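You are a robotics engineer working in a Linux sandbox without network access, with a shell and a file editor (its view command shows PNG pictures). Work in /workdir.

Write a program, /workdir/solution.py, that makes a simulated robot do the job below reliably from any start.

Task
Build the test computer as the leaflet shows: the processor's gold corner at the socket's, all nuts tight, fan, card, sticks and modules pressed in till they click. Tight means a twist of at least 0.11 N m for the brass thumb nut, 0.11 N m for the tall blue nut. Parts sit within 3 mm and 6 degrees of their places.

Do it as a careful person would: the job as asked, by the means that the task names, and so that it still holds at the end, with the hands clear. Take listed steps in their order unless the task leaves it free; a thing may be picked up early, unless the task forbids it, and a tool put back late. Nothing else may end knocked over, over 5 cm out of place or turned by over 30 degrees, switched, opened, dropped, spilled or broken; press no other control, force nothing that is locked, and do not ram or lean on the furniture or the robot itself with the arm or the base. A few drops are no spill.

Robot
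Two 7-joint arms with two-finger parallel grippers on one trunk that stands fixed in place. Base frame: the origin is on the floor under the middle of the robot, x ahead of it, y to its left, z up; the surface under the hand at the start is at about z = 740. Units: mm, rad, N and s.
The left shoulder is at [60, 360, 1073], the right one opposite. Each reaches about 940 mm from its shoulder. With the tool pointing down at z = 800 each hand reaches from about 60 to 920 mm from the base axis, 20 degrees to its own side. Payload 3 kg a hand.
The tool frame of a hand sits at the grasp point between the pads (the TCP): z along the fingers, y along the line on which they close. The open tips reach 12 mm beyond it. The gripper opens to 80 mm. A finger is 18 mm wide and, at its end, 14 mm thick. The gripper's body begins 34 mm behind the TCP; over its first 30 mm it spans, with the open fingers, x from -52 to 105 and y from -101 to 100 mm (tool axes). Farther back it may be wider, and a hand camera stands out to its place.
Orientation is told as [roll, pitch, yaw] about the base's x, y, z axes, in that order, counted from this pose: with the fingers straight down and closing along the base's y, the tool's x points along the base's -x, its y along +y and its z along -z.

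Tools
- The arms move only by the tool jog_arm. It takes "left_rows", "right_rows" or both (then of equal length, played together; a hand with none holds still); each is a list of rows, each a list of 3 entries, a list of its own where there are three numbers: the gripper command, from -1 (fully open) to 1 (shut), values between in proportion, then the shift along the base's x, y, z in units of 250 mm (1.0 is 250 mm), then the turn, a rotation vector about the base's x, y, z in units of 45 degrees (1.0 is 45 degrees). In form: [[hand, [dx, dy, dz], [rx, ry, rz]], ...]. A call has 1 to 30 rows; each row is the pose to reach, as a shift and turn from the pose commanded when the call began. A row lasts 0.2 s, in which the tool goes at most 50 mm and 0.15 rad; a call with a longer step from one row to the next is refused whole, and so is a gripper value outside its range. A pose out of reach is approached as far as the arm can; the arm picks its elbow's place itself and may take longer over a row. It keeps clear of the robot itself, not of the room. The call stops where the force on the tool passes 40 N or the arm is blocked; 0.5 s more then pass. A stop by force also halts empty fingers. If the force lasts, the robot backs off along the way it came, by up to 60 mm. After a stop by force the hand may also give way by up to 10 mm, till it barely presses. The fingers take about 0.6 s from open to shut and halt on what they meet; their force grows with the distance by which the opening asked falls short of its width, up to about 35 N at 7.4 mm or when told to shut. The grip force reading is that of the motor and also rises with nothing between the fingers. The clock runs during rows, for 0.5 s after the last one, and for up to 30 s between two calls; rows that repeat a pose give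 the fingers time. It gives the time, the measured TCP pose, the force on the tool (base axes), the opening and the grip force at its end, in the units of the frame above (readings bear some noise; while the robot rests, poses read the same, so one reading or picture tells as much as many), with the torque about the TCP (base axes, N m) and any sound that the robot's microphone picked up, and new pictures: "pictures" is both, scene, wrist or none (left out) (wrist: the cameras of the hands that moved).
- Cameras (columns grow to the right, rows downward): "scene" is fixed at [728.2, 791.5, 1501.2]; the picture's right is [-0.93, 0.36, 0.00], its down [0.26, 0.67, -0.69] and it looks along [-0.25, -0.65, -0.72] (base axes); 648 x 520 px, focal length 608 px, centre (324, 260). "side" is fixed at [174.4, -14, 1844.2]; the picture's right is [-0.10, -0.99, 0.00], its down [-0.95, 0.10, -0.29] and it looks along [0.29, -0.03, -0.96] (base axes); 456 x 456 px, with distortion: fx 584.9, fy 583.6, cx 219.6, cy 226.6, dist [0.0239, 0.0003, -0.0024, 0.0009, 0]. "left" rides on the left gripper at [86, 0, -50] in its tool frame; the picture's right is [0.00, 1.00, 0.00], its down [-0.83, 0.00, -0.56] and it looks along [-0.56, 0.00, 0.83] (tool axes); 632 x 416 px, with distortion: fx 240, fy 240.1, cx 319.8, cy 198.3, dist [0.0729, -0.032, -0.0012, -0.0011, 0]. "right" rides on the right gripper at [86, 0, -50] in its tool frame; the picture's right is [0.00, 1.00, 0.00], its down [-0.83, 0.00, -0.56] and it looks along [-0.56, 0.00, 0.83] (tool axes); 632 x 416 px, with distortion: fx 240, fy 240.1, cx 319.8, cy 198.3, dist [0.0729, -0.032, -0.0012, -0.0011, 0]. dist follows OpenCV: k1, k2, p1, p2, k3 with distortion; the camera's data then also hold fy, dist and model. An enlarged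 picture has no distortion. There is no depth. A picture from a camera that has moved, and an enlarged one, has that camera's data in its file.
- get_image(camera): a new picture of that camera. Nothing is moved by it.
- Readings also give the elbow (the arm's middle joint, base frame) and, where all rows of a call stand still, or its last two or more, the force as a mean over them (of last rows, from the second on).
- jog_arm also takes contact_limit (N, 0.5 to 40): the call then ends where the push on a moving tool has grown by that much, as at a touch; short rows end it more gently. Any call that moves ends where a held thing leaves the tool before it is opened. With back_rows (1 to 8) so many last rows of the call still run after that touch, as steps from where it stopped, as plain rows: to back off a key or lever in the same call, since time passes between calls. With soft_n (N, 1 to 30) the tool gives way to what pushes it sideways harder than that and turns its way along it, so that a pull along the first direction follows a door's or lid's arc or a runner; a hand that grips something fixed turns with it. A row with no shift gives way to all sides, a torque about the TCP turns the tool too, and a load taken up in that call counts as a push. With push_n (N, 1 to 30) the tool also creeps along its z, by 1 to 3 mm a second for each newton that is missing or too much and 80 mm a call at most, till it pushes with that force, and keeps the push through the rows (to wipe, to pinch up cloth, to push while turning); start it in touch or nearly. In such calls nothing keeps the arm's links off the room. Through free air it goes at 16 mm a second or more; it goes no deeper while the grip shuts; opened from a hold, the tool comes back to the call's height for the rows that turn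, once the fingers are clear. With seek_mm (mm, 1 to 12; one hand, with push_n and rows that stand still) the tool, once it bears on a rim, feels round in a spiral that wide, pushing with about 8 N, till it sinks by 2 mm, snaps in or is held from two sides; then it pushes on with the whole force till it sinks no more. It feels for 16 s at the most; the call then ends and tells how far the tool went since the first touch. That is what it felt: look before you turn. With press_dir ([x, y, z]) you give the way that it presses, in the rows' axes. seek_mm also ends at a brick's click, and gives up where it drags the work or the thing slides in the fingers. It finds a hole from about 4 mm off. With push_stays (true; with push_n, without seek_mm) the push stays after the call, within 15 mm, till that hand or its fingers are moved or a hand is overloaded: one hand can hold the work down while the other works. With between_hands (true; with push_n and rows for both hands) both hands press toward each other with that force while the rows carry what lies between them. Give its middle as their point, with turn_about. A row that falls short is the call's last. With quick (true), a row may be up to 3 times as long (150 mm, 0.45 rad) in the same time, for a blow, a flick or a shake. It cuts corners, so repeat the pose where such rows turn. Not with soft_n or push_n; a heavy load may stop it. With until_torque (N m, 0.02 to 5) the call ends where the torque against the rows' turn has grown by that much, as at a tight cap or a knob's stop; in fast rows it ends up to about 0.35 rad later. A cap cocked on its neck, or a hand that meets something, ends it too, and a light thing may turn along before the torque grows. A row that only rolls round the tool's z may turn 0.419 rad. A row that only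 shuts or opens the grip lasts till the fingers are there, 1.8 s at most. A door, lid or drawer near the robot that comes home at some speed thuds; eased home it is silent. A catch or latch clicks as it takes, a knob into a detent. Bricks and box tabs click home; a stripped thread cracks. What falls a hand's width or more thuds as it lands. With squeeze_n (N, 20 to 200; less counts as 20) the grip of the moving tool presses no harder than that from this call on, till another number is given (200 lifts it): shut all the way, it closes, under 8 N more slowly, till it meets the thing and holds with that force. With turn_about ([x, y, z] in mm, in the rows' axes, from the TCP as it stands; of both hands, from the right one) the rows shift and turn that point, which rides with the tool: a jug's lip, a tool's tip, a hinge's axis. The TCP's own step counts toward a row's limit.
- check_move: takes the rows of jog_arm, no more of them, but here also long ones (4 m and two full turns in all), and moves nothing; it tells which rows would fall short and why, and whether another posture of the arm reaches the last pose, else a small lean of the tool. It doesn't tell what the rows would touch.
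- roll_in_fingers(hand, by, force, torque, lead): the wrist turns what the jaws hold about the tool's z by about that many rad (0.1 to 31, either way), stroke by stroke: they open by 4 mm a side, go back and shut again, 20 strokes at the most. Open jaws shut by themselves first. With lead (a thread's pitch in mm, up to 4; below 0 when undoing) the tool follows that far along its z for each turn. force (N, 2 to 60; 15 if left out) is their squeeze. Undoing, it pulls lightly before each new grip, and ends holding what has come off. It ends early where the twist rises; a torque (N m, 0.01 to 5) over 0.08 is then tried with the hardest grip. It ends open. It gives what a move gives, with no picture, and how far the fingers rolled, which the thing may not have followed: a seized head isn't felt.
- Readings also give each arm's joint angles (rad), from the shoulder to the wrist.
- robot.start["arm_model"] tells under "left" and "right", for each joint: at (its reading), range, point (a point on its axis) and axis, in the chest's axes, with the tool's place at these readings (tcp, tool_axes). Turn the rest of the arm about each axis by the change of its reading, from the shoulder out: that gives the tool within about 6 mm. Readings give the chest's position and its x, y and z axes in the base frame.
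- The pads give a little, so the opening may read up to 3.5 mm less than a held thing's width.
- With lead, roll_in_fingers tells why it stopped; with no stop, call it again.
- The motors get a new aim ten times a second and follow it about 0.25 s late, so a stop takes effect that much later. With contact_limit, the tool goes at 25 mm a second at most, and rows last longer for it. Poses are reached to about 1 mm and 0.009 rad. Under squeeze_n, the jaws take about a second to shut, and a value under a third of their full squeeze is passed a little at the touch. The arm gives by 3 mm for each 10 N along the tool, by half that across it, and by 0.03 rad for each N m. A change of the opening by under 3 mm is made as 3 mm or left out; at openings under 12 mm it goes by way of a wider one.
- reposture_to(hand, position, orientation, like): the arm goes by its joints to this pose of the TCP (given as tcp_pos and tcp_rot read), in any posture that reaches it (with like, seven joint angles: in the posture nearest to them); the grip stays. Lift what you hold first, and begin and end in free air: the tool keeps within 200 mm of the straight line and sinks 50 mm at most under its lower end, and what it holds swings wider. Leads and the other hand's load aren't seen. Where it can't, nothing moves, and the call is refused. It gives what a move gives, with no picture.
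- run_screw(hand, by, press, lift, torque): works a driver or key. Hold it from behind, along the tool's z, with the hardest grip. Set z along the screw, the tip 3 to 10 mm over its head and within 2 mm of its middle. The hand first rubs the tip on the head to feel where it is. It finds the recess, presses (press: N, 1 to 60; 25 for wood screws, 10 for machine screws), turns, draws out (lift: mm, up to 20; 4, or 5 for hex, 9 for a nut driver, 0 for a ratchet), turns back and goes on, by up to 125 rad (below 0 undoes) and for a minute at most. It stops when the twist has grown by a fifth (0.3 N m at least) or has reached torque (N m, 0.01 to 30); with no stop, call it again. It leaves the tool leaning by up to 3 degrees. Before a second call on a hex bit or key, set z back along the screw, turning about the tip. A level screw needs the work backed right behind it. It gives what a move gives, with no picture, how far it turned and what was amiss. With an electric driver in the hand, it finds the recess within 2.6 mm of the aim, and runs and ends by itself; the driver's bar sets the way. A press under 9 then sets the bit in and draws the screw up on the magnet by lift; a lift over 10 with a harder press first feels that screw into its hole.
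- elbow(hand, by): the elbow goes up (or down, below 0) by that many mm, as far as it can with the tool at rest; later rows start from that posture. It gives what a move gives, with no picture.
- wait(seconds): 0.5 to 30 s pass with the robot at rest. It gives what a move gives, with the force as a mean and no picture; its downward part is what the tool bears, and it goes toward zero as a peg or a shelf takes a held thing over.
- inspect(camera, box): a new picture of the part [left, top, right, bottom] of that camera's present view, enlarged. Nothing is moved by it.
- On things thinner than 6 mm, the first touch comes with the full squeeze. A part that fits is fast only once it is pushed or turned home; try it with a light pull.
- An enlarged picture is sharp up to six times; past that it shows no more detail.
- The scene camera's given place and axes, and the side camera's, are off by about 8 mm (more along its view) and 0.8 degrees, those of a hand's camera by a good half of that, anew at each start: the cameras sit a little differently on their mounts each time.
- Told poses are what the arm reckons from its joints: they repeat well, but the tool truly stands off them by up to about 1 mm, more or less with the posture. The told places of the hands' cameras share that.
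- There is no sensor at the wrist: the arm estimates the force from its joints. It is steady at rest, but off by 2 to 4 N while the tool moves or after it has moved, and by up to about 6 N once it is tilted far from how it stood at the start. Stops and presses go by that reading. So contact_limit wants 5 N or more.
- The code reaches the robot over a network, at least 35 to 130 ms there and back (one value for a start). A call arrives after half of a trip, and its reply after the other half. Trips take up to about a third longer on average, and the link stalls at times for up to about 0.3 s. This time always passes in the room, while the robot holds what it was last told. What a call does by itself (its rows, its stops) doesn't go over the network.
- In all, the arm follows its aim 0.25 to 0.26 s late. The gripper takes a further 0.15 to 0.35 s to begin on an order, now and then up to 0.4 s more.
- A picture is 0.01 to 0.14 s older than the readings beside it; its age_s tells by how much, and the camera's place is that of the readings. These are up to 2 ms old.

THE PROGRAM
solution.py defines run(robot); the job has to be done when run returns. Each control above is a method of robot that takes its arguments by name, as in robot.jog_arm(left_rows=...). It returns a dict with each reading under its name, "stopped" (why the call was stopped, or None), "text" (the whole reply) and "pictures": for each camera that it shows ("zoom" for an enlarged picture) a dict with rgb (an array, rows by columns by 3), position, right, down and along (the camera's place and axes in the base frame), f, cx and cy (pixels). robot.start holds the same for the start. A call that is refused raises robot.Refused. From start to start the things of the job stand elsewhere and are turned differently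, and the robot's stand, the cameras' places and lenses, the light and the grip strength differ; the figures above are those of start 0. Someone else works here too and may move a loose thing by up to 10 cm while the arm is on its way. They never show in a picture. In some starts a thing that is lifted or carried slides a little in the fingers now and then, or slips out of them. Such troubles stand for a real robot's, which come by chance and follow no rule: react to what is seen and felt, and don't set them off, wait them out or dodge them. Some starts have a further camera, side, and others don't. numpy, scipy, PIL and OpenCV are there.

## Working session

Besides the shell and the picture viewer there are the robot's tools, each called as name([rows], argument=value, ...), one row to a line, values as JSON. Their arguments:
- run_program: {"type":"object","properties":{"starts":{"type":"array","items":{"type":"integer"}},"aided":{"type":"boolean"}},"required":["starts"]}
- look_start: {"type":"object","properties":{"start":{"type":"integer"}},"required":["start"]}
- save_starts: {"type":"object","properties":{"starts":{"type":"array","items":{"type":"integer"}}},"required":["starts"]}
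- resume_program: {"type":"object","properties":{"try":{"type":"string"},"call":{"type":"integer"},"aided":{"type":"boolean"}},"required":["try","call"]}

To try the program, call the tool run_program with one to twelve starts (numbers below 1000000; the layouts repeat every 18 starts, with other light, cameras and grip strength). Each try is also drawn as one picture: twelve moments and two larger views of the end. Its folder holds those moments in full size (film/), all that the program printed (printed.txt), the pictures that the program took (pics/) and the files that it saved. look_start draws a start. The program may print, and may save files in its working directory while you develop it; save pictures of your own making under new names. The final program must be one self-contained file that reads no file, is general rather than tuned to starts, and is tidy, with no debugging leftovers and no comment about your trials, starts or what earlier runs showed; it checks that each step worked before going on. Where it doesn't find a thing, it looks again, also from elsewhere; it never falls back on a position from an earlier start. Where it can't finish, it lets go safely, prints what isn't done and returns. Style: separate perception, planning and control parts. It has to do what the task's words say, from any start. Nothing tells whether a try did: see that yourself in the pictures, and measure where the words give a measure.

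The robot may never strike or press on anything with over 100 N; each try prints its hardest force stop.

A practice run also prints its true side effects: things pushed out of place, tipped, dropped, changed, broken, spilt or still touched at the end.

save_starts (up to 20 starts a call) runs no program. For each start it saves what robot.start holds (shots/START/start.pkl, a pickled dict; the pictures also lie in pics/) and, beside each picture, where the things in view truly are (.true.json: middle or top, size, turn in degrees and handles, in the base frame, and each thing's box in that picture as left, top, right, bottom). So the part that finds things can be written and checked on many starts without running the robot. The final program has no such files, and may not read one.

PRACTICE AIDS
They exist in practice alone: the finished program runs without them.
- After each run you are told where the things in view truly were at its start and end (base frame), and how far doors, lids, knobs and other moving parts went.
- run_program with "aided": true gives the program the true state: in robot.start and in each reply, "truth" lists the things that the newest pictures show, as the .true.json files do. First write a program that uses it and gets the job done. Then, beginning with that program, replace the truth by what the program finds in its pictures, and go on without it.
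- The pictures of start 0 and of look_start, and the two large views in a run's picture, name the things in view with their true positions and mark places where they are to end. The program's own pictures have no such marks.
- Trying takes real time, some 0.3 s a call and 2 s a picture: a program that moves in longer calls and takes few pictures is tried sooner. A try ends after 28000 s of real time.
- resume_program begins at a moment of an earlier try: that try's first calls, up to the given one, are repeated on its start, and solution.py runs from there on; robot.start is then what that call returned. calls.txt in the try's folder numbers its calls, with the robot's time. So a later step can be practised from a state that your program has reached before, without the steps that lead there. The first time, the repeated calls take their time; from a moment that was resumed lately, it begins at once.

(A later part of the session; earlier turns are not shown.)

run_program(starts=[279,280,281,282,283,284,285,286,287,288,289,290])

```text
start 279: the program ran to its end; ended at 1756 s after 920 calls; force stops 0; side effects: none; picture: runs/053_start279/film.png
truly, at the start (base frame, mm): small mainboard middle [581.0, 295.0, 772.0], turned -154.0 degrees; orange board spacer middle [459.0, 115.0, 747.0], turned 20.0 degrees; orange board spacer middle [525.0, 176.0, 747.0], turned 105.0 degrees; orange board spacer middle [534.0, 126.0, 747.0], turned 18.0 degrees; small processor middle [575.0, -260.0, 757.0], turned -88.0 degrees; heat sink middle [468.0, -356.0, 755.0], turned 79.0 degrees; brass thumb nut middle [480.0, 39.0, 747.0], turned -42.0 degrees; brass thumb nut middle [471.0, -84.0, 747.0], turned -22.0 degrees; brass thumb nut middle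 [526.0, 84.0, 747.0], turned -105.0 degrees; brass thumb nut middle [494.0, -26.0, 747.0], turned -169.0 degrees; tall blue nut middle [460.0, -129.0, 749.0], turned 179.0 degrees; tall blue nut middle [474.0, -215.0, 749.0], turned -159.0 degrees; white sink fan middle [571.0, -326.0, 752.0], turned -93.0 degrees; blue memory stick middle [717.0, -385.0, 762.0], turned -90.0 degrees; blue memory stick middle [675.0, -385.0, 762.0], turned -90.0 degrees; green network card middle [675.0, -252.0, 776.0], turned -90.0 degrees
truly, at the end (base frame, mm): small mainboard middle [625.0, -71.0, 797.0], turned -90.0 degrees; orange board spacer middle [548.0, -166.0, 775.0], turned -7.0 degrees; orange board spacer middle [700.0, -166.0, 775.0], turned -70.0 degrees; orange board spacer middle [548.0, 26.0, 775.0], turned 19.0 degrees; orange board spacer middle [700.0, 25.0, 775.0], turned 138.0 degrees; small processor middle [625.0, -89.0, 790.0], turned -90.0 degrees; heat sink middle [624.0, -89.0, 808.0], turned 89.0 degrees; brass thumb nut middle [700.0, -167.0, 791.0], turned -147.0 degrees; brass thumb nut middle [548.0, -167.0, 791.0], turned -6.0 degrees; brass thumb nut middle [700.0, 25.0, 791.0], turned -143.0 degrees; brass thumb nut middle [548.0, 25.0, 791.0], turned -111.0 degrees; tall blue nut middle [625.0, -139.0, 817.0], turned 53.0 degrees; tall blue nut middle [625.0, -39.0, 817.0], turned -37.0 degrees; white sink fan middle [624.0, -89.0, 827.0], turned -1.0 degrees; blue memory stick middle [579.0, -88.0, 803.0], turned -90.0 degrees; blue memory stick middle [671.0, -89.0, 803.0], turned -90.0 degrees
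Trouble: the blue nut is not where it was.
The computer is built.

start 280: the program ran to its end; ended at 1945 s after 1009 calls; force stops 0; side effects: none; picture: runs/053_start280/film.png
truly, at the start (base frame, mm): small mainboard middle [740.0, 210.0, 772.0], turned -2.0 degrees; orange board spacer middle [597.0, 26.0, 747.0], turned 100.0 degrees; orange board spacer middle [626.0, 264.0, 747.0], turned -132.0 degrees; orange board spacer middle [611.0, 70.0, 747.0], turned -154.0 degrees; orange board spacer middle [553.0, -62.0, 747.0], turned 94.0 degrees; small processor middle [673.0, -310.0, 757.0], turned -90.0 degrees; heat sink middle [558.0, -427.0, 755.0], turned 90.0 degrees; brass thumb nut middle [683.0, 43.0, 747.0], turned -144.0 degrees; brass thumb nut middle [546.0, -130.0, 747.0], turned 20.0 degrees; brass thumb nut middle [602.0, -32.0, 747.0], turned -5.0 degrees; brass thumb nut middle [590.0, -177.0, 747.0], turned 93.0 degrees; tall blue nut middle [538.0, -187.0, 749.0], turned 66.0 degrees; tall blue nut middle [587.0, -312.0, 749.0], turned -8.0 degrees; white sink fan middle [671.0, -378.0, 752.0], turned -90.0 degrees; blue memory stick middle [817.0, -435.0, 762.0], turned -90.0 degrees; blue memory stick middle [775.0, -435.0, 762.0], turned -90.0 degrees
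truly, at the end (base frame, mm): small mainboard middle [727.0, -122.0, 797.0], turned -91.0 degrees; orange board spacer middle [802.0, -219.0, 775.0], turned 24.0 degrees; orange board spacer middle [651.0, -25.0, 775.0], turned 153.0 degrees; orange board spacer middle [803.0, -27.0, 775.0], turned 129.0 degrees; orange board spacer middle [650.0, -217.0, 775.0], turned 67.0 degrees; small processor middle [727.0, -140.0, 790.0], turned -91.0 degrees; heat sink middle [727.0, -141.0, 808.0], turned 89.0 degrees; brass thumb nut middle [804.0, -27.0, 791.0], turned 108.0 degrees; brass thumb nut middle [652.0, -25.0, 791.0], turned 20.0 degrees; brass thumb nut middle [801.0, -219.0, 791.0], turned -139.0 degrees; brass thumb nut middle [649.0, -217.0, 791.0], turned 125.0 degrees; tall blue nut middle [728.0, -90.0, 817.0], turned 92.0 degrees; tall blue nut middle [726.0, -190.0, 817.0], turned -50.0 degrees; white sink fan middle [727.0, -141.0, 827.0], turned -2.0 degrees; blue memory stick middle [681.0, -139.0, 803.0], turned -91.0 degrees; blue memory stick middle [773.0, -141.0, 803.0], turned -91.0 degrees
Trouble: the fingers did not get the spacer.
Trouble: the brass nut is not in its place.
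The computer is built.

start 281: the program ran to its end; ended at 1632 s after 863 calls; force stops 0; side effects: none; picture: runs/053_start281/film.png
truly, at the start (base frame, mm): small mainboard middle [537.0, 365.0, 772.0], turned 129.0 degrees; orange board spacer middle [492.0, 453.0, 747.0], turned 11.0 degrees; orange board spacer middle [713.0, 328.0, 747.0], turned 4.0 degrees; orange board spacer middle [440.0, 237.0, 747.0], turned -129.0 degrees; small processor middle [522.0, -161.0, 757.0], turned -92.0 degrees; heat sink middle [473.0, -421.0, 755.0], turned 8.0 degrees; brass thumb nut middle [480.0, 211.0, 747.0], turned 128.0 degrees; brass thumb nut middle [400.0, 48.0, 747.0], turned -63.0 degrees; brass thumb nut middle [455.0, 85.0, 747.0], turned 59.0 degrees; brass thumb nut middle [389.0, -2.0, 747.0], turned 168.0 degrees; tall blue nut middle [447.0, 31.0, 755.0], turned -85.0 degrees; tall blue nut middle [390.0, -49.0, 749.0], turned -151.0 degrees; white sink fan middle [492.0, -238.0, 752.0], turned -109.0 degrees; blue memory stick middle [667.0, -285.0, 762.0], turned -90.0 degrees; blue memory stick middle [625.0, -285.0, 762.0], turned -90.0 degrees; green network card middle [625.0, -152.0, 776.0], turned -90.0 degrees
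truly, at the end (base frame, mm): small mainboard middle [573.0, 30.0, 797.0], turned -92.0 degrees; orange board spacer middle [499.0, 128.0, 775.0], turned -39.0 degrees; orange board spacer middle [495.0, -64.0, 775.0], turned -51.0 degrees; orange board spacer middle [646.0, -68.0, 775.0], turned 48.0 degrees; orange board spacer middle [652.0, 123.0, 775.0], turned -40.0 degrees; small processor middle [572.0, 12.0, 790.0], turned -92.0 degrees; heat sink middle [573.0, 11.0, 808.0], turned 88.0 degrees; brass thumb nut middle [495.0, -64.0, 791.0], turned 53.0 degrees; brass thumb nut middle [652.0, 124.0, 791.0], turned -95.0 degrees; brass thumb nut middle [500.0, 128.0, 791.0], turned -55.0 degrees; brass thumb nut middle [646.0, -68.0, 791.0], turned 156.0 degrees; tall blue nut middle [571.0, -38.0, 817.0], turned -38.0 degrees; tall blue nut middle [574.0, 62.0, 817.0], turned -50.0 degrees; white sink fan middle [573.0, 11.0, 827.0], turned -92.0 degrees; blue memory stick middle [618.0, 10.0, 803.0], turned -91.0 degrees; blue memory stick middle [526.0, 13.0, 803.0], turned -92.0 degrees
Trouble: the blue nut is not where it was.
The computer is built.

start 282: the program ran to its end; ended at 1802 s after 973 calls; force stops 0; side effects: none; picture: runs/053_start282/film.png
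truly, at the start (base frame, mm): small mainboard middle [619.0, 321.0, 772.0], turned 77.0 degrees; orange board spacer middle [482.0, 307.0, 747.0], turned 35.0 degrees; orange board spacer middle [536.0, 162.0, 747.0], turned -15.0 degrees; small processor middle [623.0, -210.0, 757.0], turned -90.0 degrees; heat sink middle [508.0, -360.0, 755.0], turned -79.0 degrees; brass thumb nut middle [499.0, 139.0, 747.0], turned 99.0 degrees; brass thumb nut middle [606.0, 152.0, 747.0], turned -164.0 degrees; brass thumb nut middle [504.0, 4.0, 747.0], turned -166.0 degrees; brass thumb nut middle [506.0, 63.0, 747.0], turned 50.0 degrees; tall blue nut middle [556.0, -30.0, 749.0], turned 75.0 degrees; tall blue nut middle [530.0, -157.0, 749.0], turned -57.0 degrees; white sink fan middle [623.0, -296.0, 752.0], turned -95.0 degrees; blue memory stick middle [767.0, -335.0, 762.0], turned -90.0 degrees; blue memory stick middle [725.0, -335.0, 762.0], turned -90.0 degrees; green network card middle [725.0, -202.0, 776.0], turned -90.0 degrees; yellow power module middle [673.0, -370.0, 764.0], turned -90.0 degrees
truly, at the end (base frame, mm): small mainboard middle [673.0, -19.0, 797.0], turned -92.0 degrees; orange board spacer middle [599.0, 79.0, 775.0], turned 175.0 degrees; orange board spacer middle [747.0, -117.0, 775.0], turned -143.0 degrees; orange board spacer middle [751.0, 75.0, 775.0], turned 89.0 degrees; orange board spacer middle [595.0, -113.0, 775.0], turned -54.0 degrees; small processor middle [672.0, -36.0, 790.0], turned -92.0 degrees; heat sink middle [673.0, -37.0, 808.0], turned -92.0 degrees; brass thumb nut middle [595.0, -113.0, 791.0], turned -10.0 degrees; brass thumb nut middle [751.0, 75.0, 791.0], turned 170.0 degrees; brass thumb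 nut middle [599.0, 79.0, 791.0], turned 116.0 degrees; brass thumb nut middle [747.0, -117.0, 791.0], turned 19.0 degrees; tall blue nut middle [674.0, 13.0, 817.0], turned 7.0 degrees; tall blue nut middle [671.0, -87.0, 817.0], turned -99.0 degrees; white sink fan middle [673.0, -37.0, 827.0], turned -2.0 degrees; blue memory stick middle [627.0, -35.0, 803.0], turned -92.0 degrees; blue memory stick middle [719.0, -38.0, 803.0], turned -92.0 degrees
Trouble: the brass nut slipped out of the fingers.
Trouble: the blue nut is not where it was.
Trouble: the memory stick does not go in.
The computer is built.

start 283: the program ran to its end; ended at 1751 s after 885 calls; force stops 0; side effects: none; picture: runs/053_start283/film.png
truly, at the start (base frame, mm): small mainboard middle [541.0, 238.0, 769.0], turned -176.0 degrees; orange board spacer middle [467.0, 395.0, 747.0], turned -27.0 degrees; orange board spacer middle [421.0, 15.0, 747.0], turned -25.0 degrees; orange board spacer middle [632.0, 146.0, 747.0], turned 59.0 degrees; orange board spacer middle [485.0, 132.0, 747.0], turned 85.0 degrees; small processor middle [573.0, -210.0, 757.0], turned -90.0 degrees; heat sink middle [466.0, -242.0, 755.0], turned 73.0 degrees; brass thumb nut middle [509.0, 67.0, 747.0], turned -8.0 degrees; brass thumb nut middle [465.0, 60.0, 747.0], turned -41.0 degrees; brass thumb nut middle [504.0, -18.0, 747.0], turned -91.0 degrees; brass thumb nut middle [489.0, -131.0, 747.0], turned -132.0 degrees; tall blue nut middle [456.0, -76.0, 749.0], turned 110.0 degrees; tall blue nut middle [443.0, -134.0, 749.0], turned 1.0 degrees; white sink fan middle [564.0, -337.0, 752.0], turned 106.0 degrees; blue memory stick middle [717.0, -335.0, 762.0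], turned -90.0 degrees; blue memory stick middle [675.0, -335.0, 762.0], turned -90.0 degrees
truly, at the end (base frame, mm): small mainboard middle [624.0, -21.0, 797.0], turned -91.0 degrees; orange board spacer middle [699.0, -118.0, 775.0], turned 153.0 degrees; orange board spacer middle [701.0, 73.0, 775.0], turned 21.0 degrees; orange board spacer middle [550.0, 76.0, 775.0], turned 74.0 degrees; orange board spacer middle [547.0, -116.0, 775.0], turned 85.0 degrees; small processor middle [624.0, -39.0, 790.0], turned -91.0 degrees; heat sink middle [624.0, -40.0, 808.0], turned 89.0 degrees; brass thumb nut middle [699.0, -118.0, 791.0], turned -162.0 degrees; brass thumb nut middle [550.0, 76.0, 791.0], turned -125.0 degrees; brass thumb nut middle [702.0, 74.0, 791.0], turned -175.0 degrees; brass thumb nut middle [547.0, -116.0, 791.0], turned -121.0 degrees; tall blue nut middle [623.0, -89.0, 817.0], turned -17.0 degrees; tall blue nut middle [625.0, 11.0, 817.0], turned 5.0 degrees; white sink fan middle [624.0, -40.0, 827.0], turned 89.0 degrees; blue memory stick middle [578.0, -38.0, 803.0], turned -91.0 degrees; blue memory stick middle [670.0, -40.0, 803.0], turned -91.0 degrees
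Trouble: the fingers did not get the spacer.
The computer is built.

start 284: the program ran to its end; ended at 1744 s after 928 calls; force stops 0; side effects: none; picture: runs/053_start284/film.png
truly, at the start (base frame, mm): small mainboard middle [745.0, 339.0, 770.0], turned 86.0 degrees; orange board spacer middle [615.0, 377.0, 747.0], turned -92.0 degrees; orange board spacer middle [592.0, 342.0, 747.0], turned -109.0 degrees; orange board spacer middle [540.0, 183.0, 747.0], turned 52.0 degrees; orange board spacer middle [576.0, 407.0, 747.0], turned 39.0 degrees; small processor middle [673.0, -210.0, 757.0], turned -90.0 degrees; heat sink middle [564.0, -420.0, 755.0], turned 9.0 degrees; brass thumb nut middle [557.0, 25.0, 747.0], turned -159.0 degrees; brass thumb nut middle [601.0, 66.0, 747.0], turned -155.0 degrees; brass thumb nut middle [600.0, -4.0, 747.0], turned -127.0 degrees; brass thumb nut middle [539.0, -70.0, 747.0], turned 134.0 degrees; tall blue nut middle [601.0, -60.0, 749.0], turned 175.0 degrees; tall blue nut middle [585.0, -193.0, 749.0], turned 107.0 degrees; white sink fan middle [675.0, -305.0, 752.0], turned -84.0 degrees; blue memory stick middle [817.0, -335.0, 762.0], turned -90.0 degrees; blue memory stick middle [775.0, -335.0, 762.0], turned -90.0 degrees
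truly, at the end (base frame, mm): small mainboard middle [727.0, -22.0, 797.0], turned -90.0 degrees; orange board spacer middle [650.0, 75.0, 775.0], turned -137.0 degrees; orange board spacer middle [802.0, 75.0, 775.0], turned 20.0 degrees; orange board spacer middle [802.0, -118.0, 775.0], turned 8.0 degrees; orange board spacer middle [650.0, -117.0, 775.0], turned -6.0 degrees; small processor middle [727.0, -39.0, 790.0], turned -90.0 degrees; heat sink middle [727.0, -40.0, 808.0], turned 90.0 degrees; brass thumb nut middle [650.0, 75.0, 791.0], turned -172.0 degrees; brass thumb nut middle [802.0, -117.0, 791.0], turned -157.0 degrees; brass thumb nut middle [650.0, -117.0, 791.0], turned 82.0 degrees; brass thumb nut middle [802.0, 75.0, 791.0], turned 150.0 degrees; tall blue nut middle [727.0, -90.0, 817.0], turned -75.0 degrees; tall blue nut middle [727.0, 10.0, 817.0], turned 113.0 degrees; white sink fan middle [727.0, -40.0, 827.0], turned 1.0 degrees; blue memory stick middle [681.0, -40.0, 803.0], turned -90.0 degrees; blue memory stick middle [773.0, -40.0, 803.0], turned -90.0 degrees
Trouble: the brass nut is not where it was.
Trouble: the brass nut slipped out of the fingers.
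Trouble: the memory stick slipped out of the fingers.
The computer is built.

start 285: the program ran to its end; ended at 681 s after 479 calls; force stops 0; side effects: none; picture: runs/053_start285/film.png
truly, at the start (base frame, mm): small mainboard middle [536.0, 302.0, 768.0], turned -101.0 degrees; orange board spacer middle [552.0, 213.0, 747.0], turned -83.0 degrees; orange board spacer middle [752.0, 157.0, 747.0], turned 110.0 degrees; orange board spacer middle [705.0, 130.0, 747.0], turned 149.0 degrees; small processor middle [623.0, -210.0, 757.0], turned -90.0 degrees; heat sink middle [510.0, -349.0, 755.0], turned 92.0 degrees; brass thumb nut middle [558.0, -40.0, 747.0], turned 71.0 degrees; brass thumb nut middle [631.0, 136.0, 747.0], turned 21.0 degrees; brass thumb nut middle [492.0, 57.0, 747.0], turned 66.0 degrees; brass thumb nut middle [510.0, 1.0, 747.0], turned 180.0 degrees; tall blue nut middle [555.0, 29.0, 755.0], turned -61.0 degrees; tall blue nut middle [498.0, -76.0, 749.0], turned -1.0 degrees; white sink fan middle [604.0, -310.0, 752.0], turned 51.0 degrees; blue memory stick middle [767.0, -335.0, 762.0], turned -90.0 degrees; blue memory stick middle [725.0, -335.0, 762.0], turned -90.0 degrees; green network card middle [725.0, -202.0, 776.0], turned -90.0 degrees
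truly, at the end (base frame, mm): small mainboard middle [536.0, 302.0, 768.0], turned -101.0 degrees; orange board spacer middle [750.0, -116.0, 775.0], turned 79.0 degrees; orange board spacer middle [750.0, 76.0, 775.0], turned -151.0 degrees; small processor middle [623.0, -210.0, 757.0], turned -90.0 degrees; heat sink middle [510.0, -349.0, 755.0], turned 92.0 degrees; brass thumb nut middle [558.0, -40.0, 747.0], turned 71.0 degrees; brass thumb nut middle [631.0, 136.0, 747.0], turned 21.0 degrees; brass thumb nut middle [492.0, 57.0, 747.0], turned 66.0 degrees; brass thumb nut middle [510.0, 1.0, 747.0], turned 180.0 degrees; tall blue nut middle [555.0, 29.0, 755.0], turned -61.0 degrees; tall blue nut middle [498.0, -76.0, 749.0], turned -1.0 degrees; white sink fan middle [604.0, -310.0, 752.0], turned 51.0 degrees; blue memory stick middle [767.0, -335.0, 762.0], turned -90.0 degrees; blue memory stick middle [725.0, -335.0, 762.0], turned -90.0 degrees; green network card middle [725.0, -202.0, 776.0], turned -90.0 degrees; yellow power module middle [673.0, -434.0, 750.0], turned 127.0 degrees
Trouble: the build is not where it was.
Trouble: no spacer is to be seen.
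Trouble: no spacer is to be seen.
Trouble: no spacer is to be seen.
Trouble: no spacer is to be seen.
Trouble: no spacer is to be seen.
Trouble: no spacer is to be seen.
Trouble: no spacer is to be seen.
Trouble: no spacer is to be seen.
Trouble: no spacer is to be seen.
Trouble: no spacer is to be seen.
Trouble: no spacer is to be seen.
Stopped: the spacer does not get to its place.
Not done: spacer, spacer, mainboard, brass nut, brass nut, brass nut, brass nut, processor, heat sink, blue nut, blue nut, fan, memory stick, memory stick, network card, red module, purple module, yellow module

start 286: the program ran to its end; ended at 1747 s after 879 calls; force stops 0; side effects: none; picture: runs/053_start286/film.png
truly, at the start (base frame, mm): small mainboard middle [540.0, 478.0, 765.0], turned -44.0 degrees; orange board spacer middle [447.0, 398.0, 747.0], turned 107.0 degrees; orange board spacer middle [417.0, 127.0, 747.0], turned -61.0 degrees; orange board spacer middle [680.0, 253.0, 747.0], turned 24.0 degrees; orange board spacer middle [560.0, 178.0, 747.0], turned -10.0 degrees; small processor middle [523.0, -160.0, 757.0], turned -90.0 degrees; heat sink middle [444.0, -196.0, 755.0], turned -84.0 degrees; brass thumb nut middle [502.0, 179.0, 747.0], turned -34.0 degrees; brass thumb nut middle [456.0, 76.0, 747.0], turned -94.0 degrees; brass thumb nut middle [398.0, 39.0, 747.0], turned -110.0 degrees; brass thumb nut middle [407.0, -15.0, 747.0], turned -102.0 degrees; tall blue nut middle [392.0, -78.0, 749.0], turned 131.0 degrees; tall blue nut middle [456.0, -86.0, 749.0], turned 151.0 degrees; white sink fan middle [525.0, -264.0, 752.0], turned -95.0 degrees; blue memory stick middle [667.0, -285.0, 762.0], turned -90.0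 degrees; blue memory stick middle [625.0, -285.0, 762.0], turned -90.0 degrees
truly, at the end (base frame, mm): small mainboard middle [575.0, 32.0, 797.0], turned -90.0 degrees; orange board spacer middle [499.0, 128.0, 775.0], turned 29.0 degrees; orange board spacer middle [499.0, -65.0, 775.0], turned -107.0 degrees; orange board spacer middle [650.0, 128.0, 775.0], turned 54.0 degrees; orange board spacer middle [651.0, -65.0, 775.0], turned 50.0 degrees; small processor middle [576.0, 14.0, 790.0], turned -90.0 degrees; heat sink middle [576.0, 13.0, 808.0], turned -90.0 degrees; brass thumb nut middle [651.0, 127.0, 791.0], turned -22.0 degrees; brass thumb nut middle [499.0, 128.0, 791.0], turned -176.0 degrees; brass thumb nut middle [499.0, -64.0, 791.0], turned 175.0 degrees; brass thumb nut middle [651.0, -65.0, 791.0], turned -132.0 degrees; tall blue nut middle [575.0, -36.0, 817.0], turned 20.0 degrees; tall blue nut middle [576.0, 64.0, 817.0], turned -10.0 degrees; white sink fan middle [576.0, 13.0, 827.0], turned 0.0 degrees; blue memory stick middle [621.0, 13.0, 803.0], turned -90.0 degrees; blue memory stick middle [529.0, 14.0, 803.0], turned -90.0 degrees
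The computer is built.

start 287: the program ran to its end; ended at 1994 s after 1028 calls; force stops 0; side effects: none; picture: runs/053_start287/film.png
truly, at the start (base frame, mm): small mainboard middle [617.0, 428.0, 768.0], turned 145.0 degrees; orange board spacer middle [642.0, 190.0, 747.0], turned -166.0 degrees; orange board spacer middle [476.0, 325.0, 747.0], turned 133.0 degrees; orange board spacer middle [552.0, 347.0, 747.0], turned 119.0 degrees; orange board spacer middle [559.0, 169.0, 747.0], turned -64.0 degrees; small processor middle [623.0, -160.0, 757.0], turned -90.0 degrees; heat sink middle [521.0, -254.0, 755.0], turned 100.0 degrees; brass thumb nut middle [499.0, 208.0, 747.0], turned 101.0 degrees; brass thumb nut middle [490.0, 87.0, 747.0], turned 169.0 degrees; brass thumb nut middle [495.0, -54.0, 747.0], turned -23.0 degrees; brass thumb nut middle [554.0, 93.0, 747.0], turned -55.0 degrees; tall blue nut middle [547.0, -29.0, 749.0], turned 113.0 degrees; tall blue nut middle [496.0, -149.0, 749.0], turned -131.0 degrees; white sink fan middle [612.0, -265.0, 752.0], turned -87.0 degrees; blue memory stick middle [767.0, -285.0, 762.0], turned -90.0 degrees; blue memory stick middle [725.0, -285.0, 762.0], turned -90.0 degrees
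truly, at the end (base frame, mm): small mainboard middle [670.0, 33.0, 797.0], turned -90.0 degrees; orange board spacer middle [747.0, 128.0, 775.0], turned -91.0 degrees; orange board spacer middle [595.0, -64.0, 775.0], turned 60.0 degrees; orange board spacer middle [595.0, 127.0, 775.0], turned 143.0 degrees; orange board spacer middle [748.0, -63.0, 775.0], turned -169.0 degrees; small processor middle [671.0, 15.0, 790.0], turned -90.0 degrees; heat sink middle [671.0, 15.0, 808.0], turned -90.0 degrees; brass thumb nut middle [596.0, -64.0, 791.0], turned 21.0 degrees; brass thumb nut middle [594.0, 128.0, 791.0], turned -16.0 degrees; brass thumb nut middle [748.0, -63.0, 791.0], turned 30.0 degrees; brass thumb nut middle [746.0, 129.0, 791.0], turned -142.0 degrees; tall blue nut middle [670.0, 65.0, 817.0], turned 45.0 degrees; tall blue nut middle [671.0, -35.0, 817.0], turned -82.0 degrees; white sink fan middle [671.0, 15.0, 827.0], turned 0.0 degrees; blue memory stick middle [625.0, 15.0, 803.0], turned -90.0 degrees; blue memory stick middle [717.0, 15.0, 803.0], turned -90.0 degrees
Trouble: the brass nut slipped out of the fingers.
Trouble: the heat sink slipped out of the fingers.
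Trouble: no fan can be brought to its place.
Trouble: no fan can be brought to its place.
Trouble: the memory stick slipped out of the fingers.
The computer is built.

start 288: the program ran to its end; ended at 1664 s after 806 calls; force stops 2, the hardest at 40 N; side effects: none; picture: runs/053_start288/film.png
truly, at the start (base frame, mm): small mainboard middle [594.0, 414.0, 769.0], turned 40.0 degrees; orange board spacer middle [519.0, 255.0, 747.0], turned 14.0 degrees; orange board spacer middle [687.0, 189.0, 747.0], turned -91.0 degrees; orange board spacer middle [483.0, 198.0, 747.0], turned 45.0 degrees; small processor middle [573.0, -160.0, 757.0], turned -90.0 degrees; heat sink middle [474.0, -277.0, 755.0], turned -102.0 degrees; brass thumb nut middle [549.0, 182.0, 747.0], turned 173.0 degrees; brass thumb nut middle [439.0, 43.0, 747.0], turned -76.0 degrees; brass thumb nut middle [458.0, 104.0, 747.0], turned 125.0 degrees; brass thumb nut middle [499.0, 10.0, 747.0], turned 23.0 degrees; tall blue nut middle [430.0, -81.0, 749.0], turned -16.0 degrees; tall blue nut middle [448.0, -34.0, 749.0], turned -148.0 degrees; white sink fan middle [564.0, -283.0, 752.0], turned 117.0 degrees; blue memory stick middle [717.0, -285.0, 762.0], turned -90.0 degrees; blue memory stick middle [675.0, -285.0, 762.0], turned -90.0 degrees; green network card middle [675.0, -152.0, 776.0], turned -90.0 degrees
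truly, at the end (base frame, mm): small mainboard middle [626.0, 29.0, 798.0], turned -90.0 degrees; orange board spacer middle [701.0, 126.0, 775.0], turned 28.0 degrees; orange board spacer middle [549.0, 125.0, 775.0], turned -160.0 degrees; orange board spacer middle [702.0, -66.0, 775.0], turned -94.0 degrees; orange board spacer middle [549.0, -66.0, 775.0], turned 16.0 degrees; small processor middle [573.0, -160.0, 757.0], turned -90.0 degrees; heat sink middle [474.0, -277.0, 755.0], turned -102.0 degrees; brass thumb nut middle [549.0, 183.0, 747.0], turned 160.0 degrees; brass thumb nut middle [701.0, -66.0, 791.0], turned -129.0 degrees; brass thumb nut middle [488.0, 144.0, 749.0], turned 133.0 degrees; brass thumb nut middle [499.0, 10.0, 747.0], turned 22.0 degrees; tall blue nut middle [430.0, -81.0, 749.0], turned -16.0 degrees; tall blue nut middle [448.0, -34.0, 749.0], turned -148.0 degrees; white sink fan middle [564.0, -283.0, 752.0], turned 117.0 degrees; blue memory stick middle [717.0, -285.0, 762.0], turned -90.0 degrees; blue memory stick middle [675.0, -285.0, 762.0], turned -90.0 degrees
Trouble: the brass nut is not in its place.
Trouble: the brass nut does not go in.
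Trouble: the brass nut does not go in.
Trouble: the brass nut does not go in.
Trouble: the brass nut slipped out of the fingers.
Trouble: the brass nut does not go in.
Trouble: the brass nut does not go in.
Trouble: the brass nut does not go in.
Trouble: the brass nut does not go in.
Trouble: the brass nut does not go in.
Trouble: the brass nut does not go in.
Trouble: the brass nut does not go in.
Stopped: the brass nut does not get to its place.
Not done: brass nut, brass nut, brass nut, brass nut, processor, heat sink, blue nut, blue nut, fan, memory stick, memory stick, network card, red module, purple module, yellow module

start 289: the program ran to its end; ended at 1556 s after 875 calls; force stops 0; side effects: none; picture: runs/053_start289/film.png
truly, at the start (base frame, mm): small mainboard middle [542.0, 294.0, 772.0], turned 114.0 degrees; orange board spacer middle [570.0, 160.0, 747.0], turned 84.0 degrees; orange board spacer middle [439.0, 121.0, 747.0], turned 81.0 degrees; small processor middle [573.0, -210.0, 757.0], turned -90.0 degrees; heat sink middle [548.0, -500.0, 755.0], turned 69.0 degrees; brass thumb nut middle [447.0, 271.0, 747.0], turned 149.0 degrees; brass thumb nut middle [469.0, 164.0, 747.0], turned -169.0 degrees; brass thumb nut middle [464.0, 20.0, 747.0], turned 5.0 degrees; brass thumb nut middle [506.0, 41.0, 747.0], turned -32.0 degrees; tall blue nut middle [466.0, -64.0, 755.0], turned -110.0 degrees; tall blue nut middle [462.0, -150.0, 749.0], turned 85.0 degrees; white sink fan middle [572.0, -297.0, 752.0], turned -81.0 degrees; blue memory stick middle [717.0, -335.0, 762.0], turned -90.0 degrees; blue memory stick middle [675.0, -335.0, 762.0], turned -90.0 degrees; green network card middle [675.0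, -202.0, 776.0], turned -90.0 degrees; yellow power module middle [623.0, -370.0, 764.0], turned -90.0 degrees
truly, at the end (base frame, mm): small mainboard middle [626.0, -22.0, 797.0], turned -90.0 degrees; orange board spacer middle [701.0, 75.0, 775.0], turned 158.0 degrees; orange board spacer middle [549.0, -118.0, 775.0], turned 126.0 degrees; orange board spacer middle [701.0, -118.0, 775.0], turned -10.0 degrees; orange board spacer middle [549.0, 74.0, 775.0], turned 144.0 degrees; small processor middle [626.0, -40.0, 790.0], turned -90.0 degrees; heat sink middle [626.0, -40.0, 808.0], turned -90.0 degrees; brass thumb nut middle [549.0, -118.0, 791.0], turned 40.0 degrees; brass thumb nut middle [549.0, 74.0, 791.0], turned 129.0 degrees; brass thumb nut middle [701.0, 75.0, 791.0], turned -41.0 degrees; brass thumb nut middle [701.0, -117.0, 791.0], turned -4.0 degrees; tall blue nut middle [626.0, 10.0, 817.0], turned -90.0 degrees; tall blue nut middle [626.0, -90.0, 817.0], turned 34.0 degrees; white sink fan middle [626.0, -40.0, 827.0], turned 0.0 degrees; blue memory stick middle [580.0, -40.0, 803.0], turned -90.0 degrees; blue memory stick middle [672.0, -40.0, 803.0], turned -90.0 degrees
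Trouble: the brass nut is not where it was.
The computer is built.

start 290: the program ran to its end; ended at 1834 s after 961 calls; force stops 0; side effects: none; picture: runs/053_start290/film.png
truly, at the start (base frame, mm): small mainboard middle [699.0, 326.0, 770.0], turned -81.0 degrees; orange board spacer middle [495.0, 168.0, 747.0], turned -155.0 degrees; orange board spacer middle [468.0, 384.0, 747.0], turned 166.0 degrees; orange board spacer middle [430.0, 31.0, 747.0], turned 138.0 degrees; orange board spacer middle [515.0, 222.0, 747.0], turned -162.0 degrees; small processor middle [574.0, -211.0, 757.0], turned -85.0 degrees; heat sink middle [464.0, -296.0, 755.0], turned 179.0 degrees; brass thumb nut middle [559.0, 161.0, 747.0], turned -106.0 degrees; brass thumb nut middle [485.0, 51.0, 747.0], turned -118.0 degrees; brass thumb nut middle [428.0, -22.0, 747.0], turned -108.0 degrees; brass thumb nut middle [484.0, 102.0, 747.0], turned -95.0 degrees; tall blue nut middle [499.0, -122.0, 749.0], turned -102.0 degrees; tall blue nut middle [482.0, -179.0, 749.0], turned 131.0 degrees; white sink fan middle [571.0, -314.0, 752.0], turned -86.0 degrees; blue memory stick middle [717.0, -335.0, 762.0], turned -90.0 degrees; blue memory stick middle [675.0, -335.0, 762.0], turned -90.0 degrees
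truly, at the end (base frame, mm): small mainboard middle [626.0, -24.0, 797.0], turned -91.0 degrees; orange board spacer middle [700.0, -120.0, 775.0], turned 129.0 degrees; orange board spacer middle [549.0, -119.0, 775.0], turned 119.0 degrees; orange board spacer middle [702.0, 71.0, 775.0], turned -133.0 degrees; orange board spacer middle [550.0, 73.0, 775.0], turned 166.0 degrees; small processor middle [626.0, -43.0, 790.0], turned -91.0 degrees; heat sink middle [626.0, -42.0, 808.0], turned -91.0 degrees; brass thumb nut middle [702.0, 72.0, 791.0], turned -98.0 degrees; brass thumb nut middle [550.0, 73.0, 791.0], turned 150.0 degrees; brass thumb nut middle [549.0, -119.0, 791.0], turned -163.0 degrees; brass thumb nut middle [701.0, -120.0, 791.0], turned 167.0 degrees; tall blue nut middle [625.0, -92.0, 817.0], turned -87.0 degrees; tall blue nut middle [626.0, 8.0, 817.0], turned -82.0 degrees; white sink fan middle [626.0, -42.0, 827.0], turned -1.0 degrees; blue memory stick middle [580.0, -42.0, 803.0], turned -91.0 degrees; blue memory stick middle [672.0, -43.0, 803.0], turned -91.0 degrees
Trouble: the blue nut slipped out of the fingers.
The computer is built.
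```

```bash
cd /workdir; ls; ls -d runs/053* 2>/dev/null || ls -d */053* ; wc -l src/*
```

```text
__pycache__
dev
mosaic.py
pics
runs
shots
solution.py
src
start0
v
runs/053_start279
runs/053_start280
runs/053_start281
runs/053_start282
runs/053_start283
runs/053_start284
runs/053_start285
runs/053_start286
runs/053_start287
runs/053_start288
runs/053_start289
runs/053_start290
    33 src/00_head.py
   209 src/10_geom.py
    42 src/20_robot.py
   227 src/22_parts.py
   236 src/30_view.py
    30 src/32_camera.py
   264 src/34_find.py
   206 src/36_scene.py
   125 src/40_arm.py
    81 src/42_clear.py
   582 src/44_plan.py
   166 src/50_hand.py
   185 src/52_eyes.py
   452 src/54_handling.py
   187 src/60_job.py
  3025 total
```

```bash
cd /workdir; cat src/60_job.py
```

```text
# ---------------------------------------------------------------------------
# The job
# ---------------------------------------------------------------------------

# Where the cameras look when they search the bench, about the tray's middle.
SEARCH_TARGETS = [(-40, -60), (-40, 200), (-60, 430), (-60, 680), (130, 690)]
# For one search after another: the hand's yaw, a sideways shift of the targets and the camera's distance.
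SEARCH_STYLES = [(0, 0, 350), (-60, 60, 290), (60, -60, 290), (0, 110, 250)]
TRAY_OUTLOOKS = [tool_pose((540, -300, 1060), 0, 22), tool_pose((600, -220, 1080), 0, 15),
                 tool_pose((500, -380, 1040), 30, 22)]
MOST_TROUBLES, MOST_MOVES = 12, 50


def calibrate(hand):
    """Calibrate a hand's camera, against one background after another till that succeeds."""
    for x in (560, 470, 520):
        hand.go(tool_pose((x, 300 * hand.arm.sign, 970), 0, 15))
        if hand.calibrate() > FOUND:
            return
    raise Trouble(f'the {hand.side} camera does not make out the fingers')


def get_ready(hands):
    """Calibrate both cameras and find the tray and the leaflet; gives the scene."""
    for hand in hands.values():
        calibrate(hand)
    hand = hands['right']
    for outlook in TRAY_OUTLOOKS:
        hand.go(outlook)
        tray = find_tray(hand.view(), hand.view)
        if tray is not None:
            return Scene(tray, measure_leaflet(hand, tray))
    raise Trouble('the parts tray is not to be seen')


class Job:
    """Takes the leaflet's steps in their order."""

    def __init__(self, link, hands, scene):
        self.scene, self.hands = scene, hands
        self.handling = Handling(link, hands, scene)
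        self.planner = self.handling.planner
        self.search_styles = itertools.cycle(SEARCH_STYLES)
        self.under_board = False

    def open_places(self, places):
        return [place for place in places if not (self.scene.at(place) and self.scene.at(place).done)]

    def build(self):
        self.search()
        if not (self.scene.of(FRAME) or self.search(FRAME) or self.search(FRAME)):
            raise Trouble('the frame is not to be seen')
        for places in STEPS:
            self.take_step(places)

    def take_step(self, places):
        troubles, unmended = 0, None
        for _ in range(MOST_MOVES):
            try:
                trouble, unmended = unmended, None
                if trouble:
                    self.recover(trouble)
                if not self.open_places(places):
                    return
                self.advance(self.open_places(places))
            except Trouble as trouble:
                troubles, unmended = troubles + 1, trouble
                print(f'Trouble: {trouble}.')
                if troubles >= MOST_TROUBLES:
                    break
        raise Trouble(f'the {places[0].kind.name} does not get to its place')

    def advance(self, places):
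        """Do the next thing that these places need; a part that lies loose on the build comes first."""
        kind, empty = places[0].kind, [place for place in places if not self.scene.at(place)]
        seated = next(filter(None, map(self.scene.at, places)), None)
        doubtful = next((thing for thing in self.scene.loose(kind) if thing.doubtful and kind is not BOARD), None)
        if self.scene.leads:
            self.follow(self.scene.leads.pop())
        elif seated and not (empty and any(map(self.scene.on_build, self.scene.loose(kind)))):
            self.handling.make_fast(seated)
        elif doubtful:
            self.settle_doubt(doubtful, empty)
        elif self.scene.loose(kind):
            self.handling.carry_out(self.next_transfer(empty))
        else:
            self.find(kind)

    def settle_doubt(self, thing, places):
        """Examine a part; it may turn out to be gone, or to sit in one of these places."""
        if self.handling.examine(thing):
            thing.place = next((place for place in places if self.scene.sits(place, thing.pose)), None)
        else:
            self.scene.things.remove(thing)

    def next_transfer(self, places):
        transfer = next((transfer for transfer in self.planner.transfers(places) if transfer.thing), None)
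        if transfer is None:
            self.planner.shunned.clear()
            for thing in self.scene.loose(places[0].kind):
                self.scene.lose(thing)
            raise Trouble(f'no {places[0].kind.name} can be brought to its place')
        return transfer

    def search(self, kind=None):
        """Look the bench over, each time from other places, till one more part of a kind is found."""
        yaw, offset, distance = next(self.search_styles)
        known, traces = len(self.scene.of(kind)), []
        for x, y in SEARCH_TARGETS[::-1 if self.planner.busy_side == 'left' else 1]:
            view = self.handling.look_around(
                self.handling.look_at(carry(self.scene.tray, (x, y + offset, 0)), distance, yaw=yaw))
            if len(self.scene.of(kind)) > known:
                return True
            traces += self.scene.traces(view, kind)[:1] if kind else []
        return self.track_down(kind, traces)

    def track_down(self, kind, traces):
        """Examine spots that show a kind's colours, till one turns out to be such a part."""
        tried = []
        for spot in traces if kind not in (FRAME, BOARD) else ():
            if len(tried) < 3 and all(length(spot - other) > 15 + kind.radius / 2 for other in tried):
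                tried.append(spot)
                thing = Thing(kind, shift(*spot - kind.middle))
                if self.handling.examine(thing):
                    self.scene.things.append(thing)
                    return True
        return False

    def find(self, kind):
        """Look for a part that has not been seen: by turns under the loose mainboard and all over the bench."""
        self.under_board = not self.under_board
        for board in self.scene.loose(BOARD) if self.under_board else ():
            covered = self.scene.covered(board.pose)
            transfer = self.planner.uncovering(board) if len(covered) else NO_TRANSFER
            if transfer.thing:
                self.scene.expect(kind, covered.mean(0))
                return self.handling.carry_out(transfer)
        if not self.search(kind):
            raise Trouble(f'no {kind.name} is to be seen')

    def follow(self, lead):
        """Look for a missing part about a spot, from several sides."""
        spot, traces = np.r_[lead.spot[:2], self.scene.support(lead.spot, lead.kind)], []
        for yaw in (0, -70, 70):
            if len(self.scene.of(lead.kind)) < lead.count:
                hand = self.handling.look_at(spot, 270, yaw=yaw)
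                for view in self.handling.look_around(hand), hand.view(spot + 60 * STAR):
                    traces += self.scene.traces(view, lead.kind)[:2]
        if len(self.scene.of(lead.kind)) < lead.count:
            self.track_down(lead.kind, sorted(traces, key=lambda trace: length(trace - spot)))

    def recover(self, trouble):
        """Get the hand clear of the work, and draw the lesson from a trouble."""
        hand = self.hands[self.planner.busy_side]
        if hand.position[2] < TABLE + 150:
            hand.go(shift(z=45) @ hand.aim, step=10, contact_limit=15)
        if isinstance(trouble, BuildMoved):
            find_build(self.handling.look_at(self.scene.base.middle, 330), self.scene)
        if isinstance(trouble, Misfit):
            self.start_over(trouble.thing)

    def start_over(self, thing):
        """A part that fails to go home is examined; the second time it is taken anew, a keyed one turned round."""
        thing.misfits += 1
        thing.place, thing.doubtful = None, thing.misfits % 2 == 1
        if thing.kind in KEYED and not thing.doubtful:
            thing.pose = thing.pose @ turn(z=180)

    def finish(self):
        for hand in self.hands.values():
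            self.handling.follow_route(hand, REST_POSES[hand.side])


def run(robot):
    link = Link(robot)
    hands = {side: Hand(link, side) for side in ('left', 'right')}
    undone = [place for places in STEPS for place in places]
    try:
        job = Job(link, hands, get_ready(hands))
        try:
            job.build()
        finally:
            undone = job.open_places(undone)
            job.finish()
    except Trouble as trouble:
        print(f'Stopped: {trouble}.')
    print('Not done: ' + ', '.join(place.kind.name for place in undone) if undone else 'The computer is built.')
```

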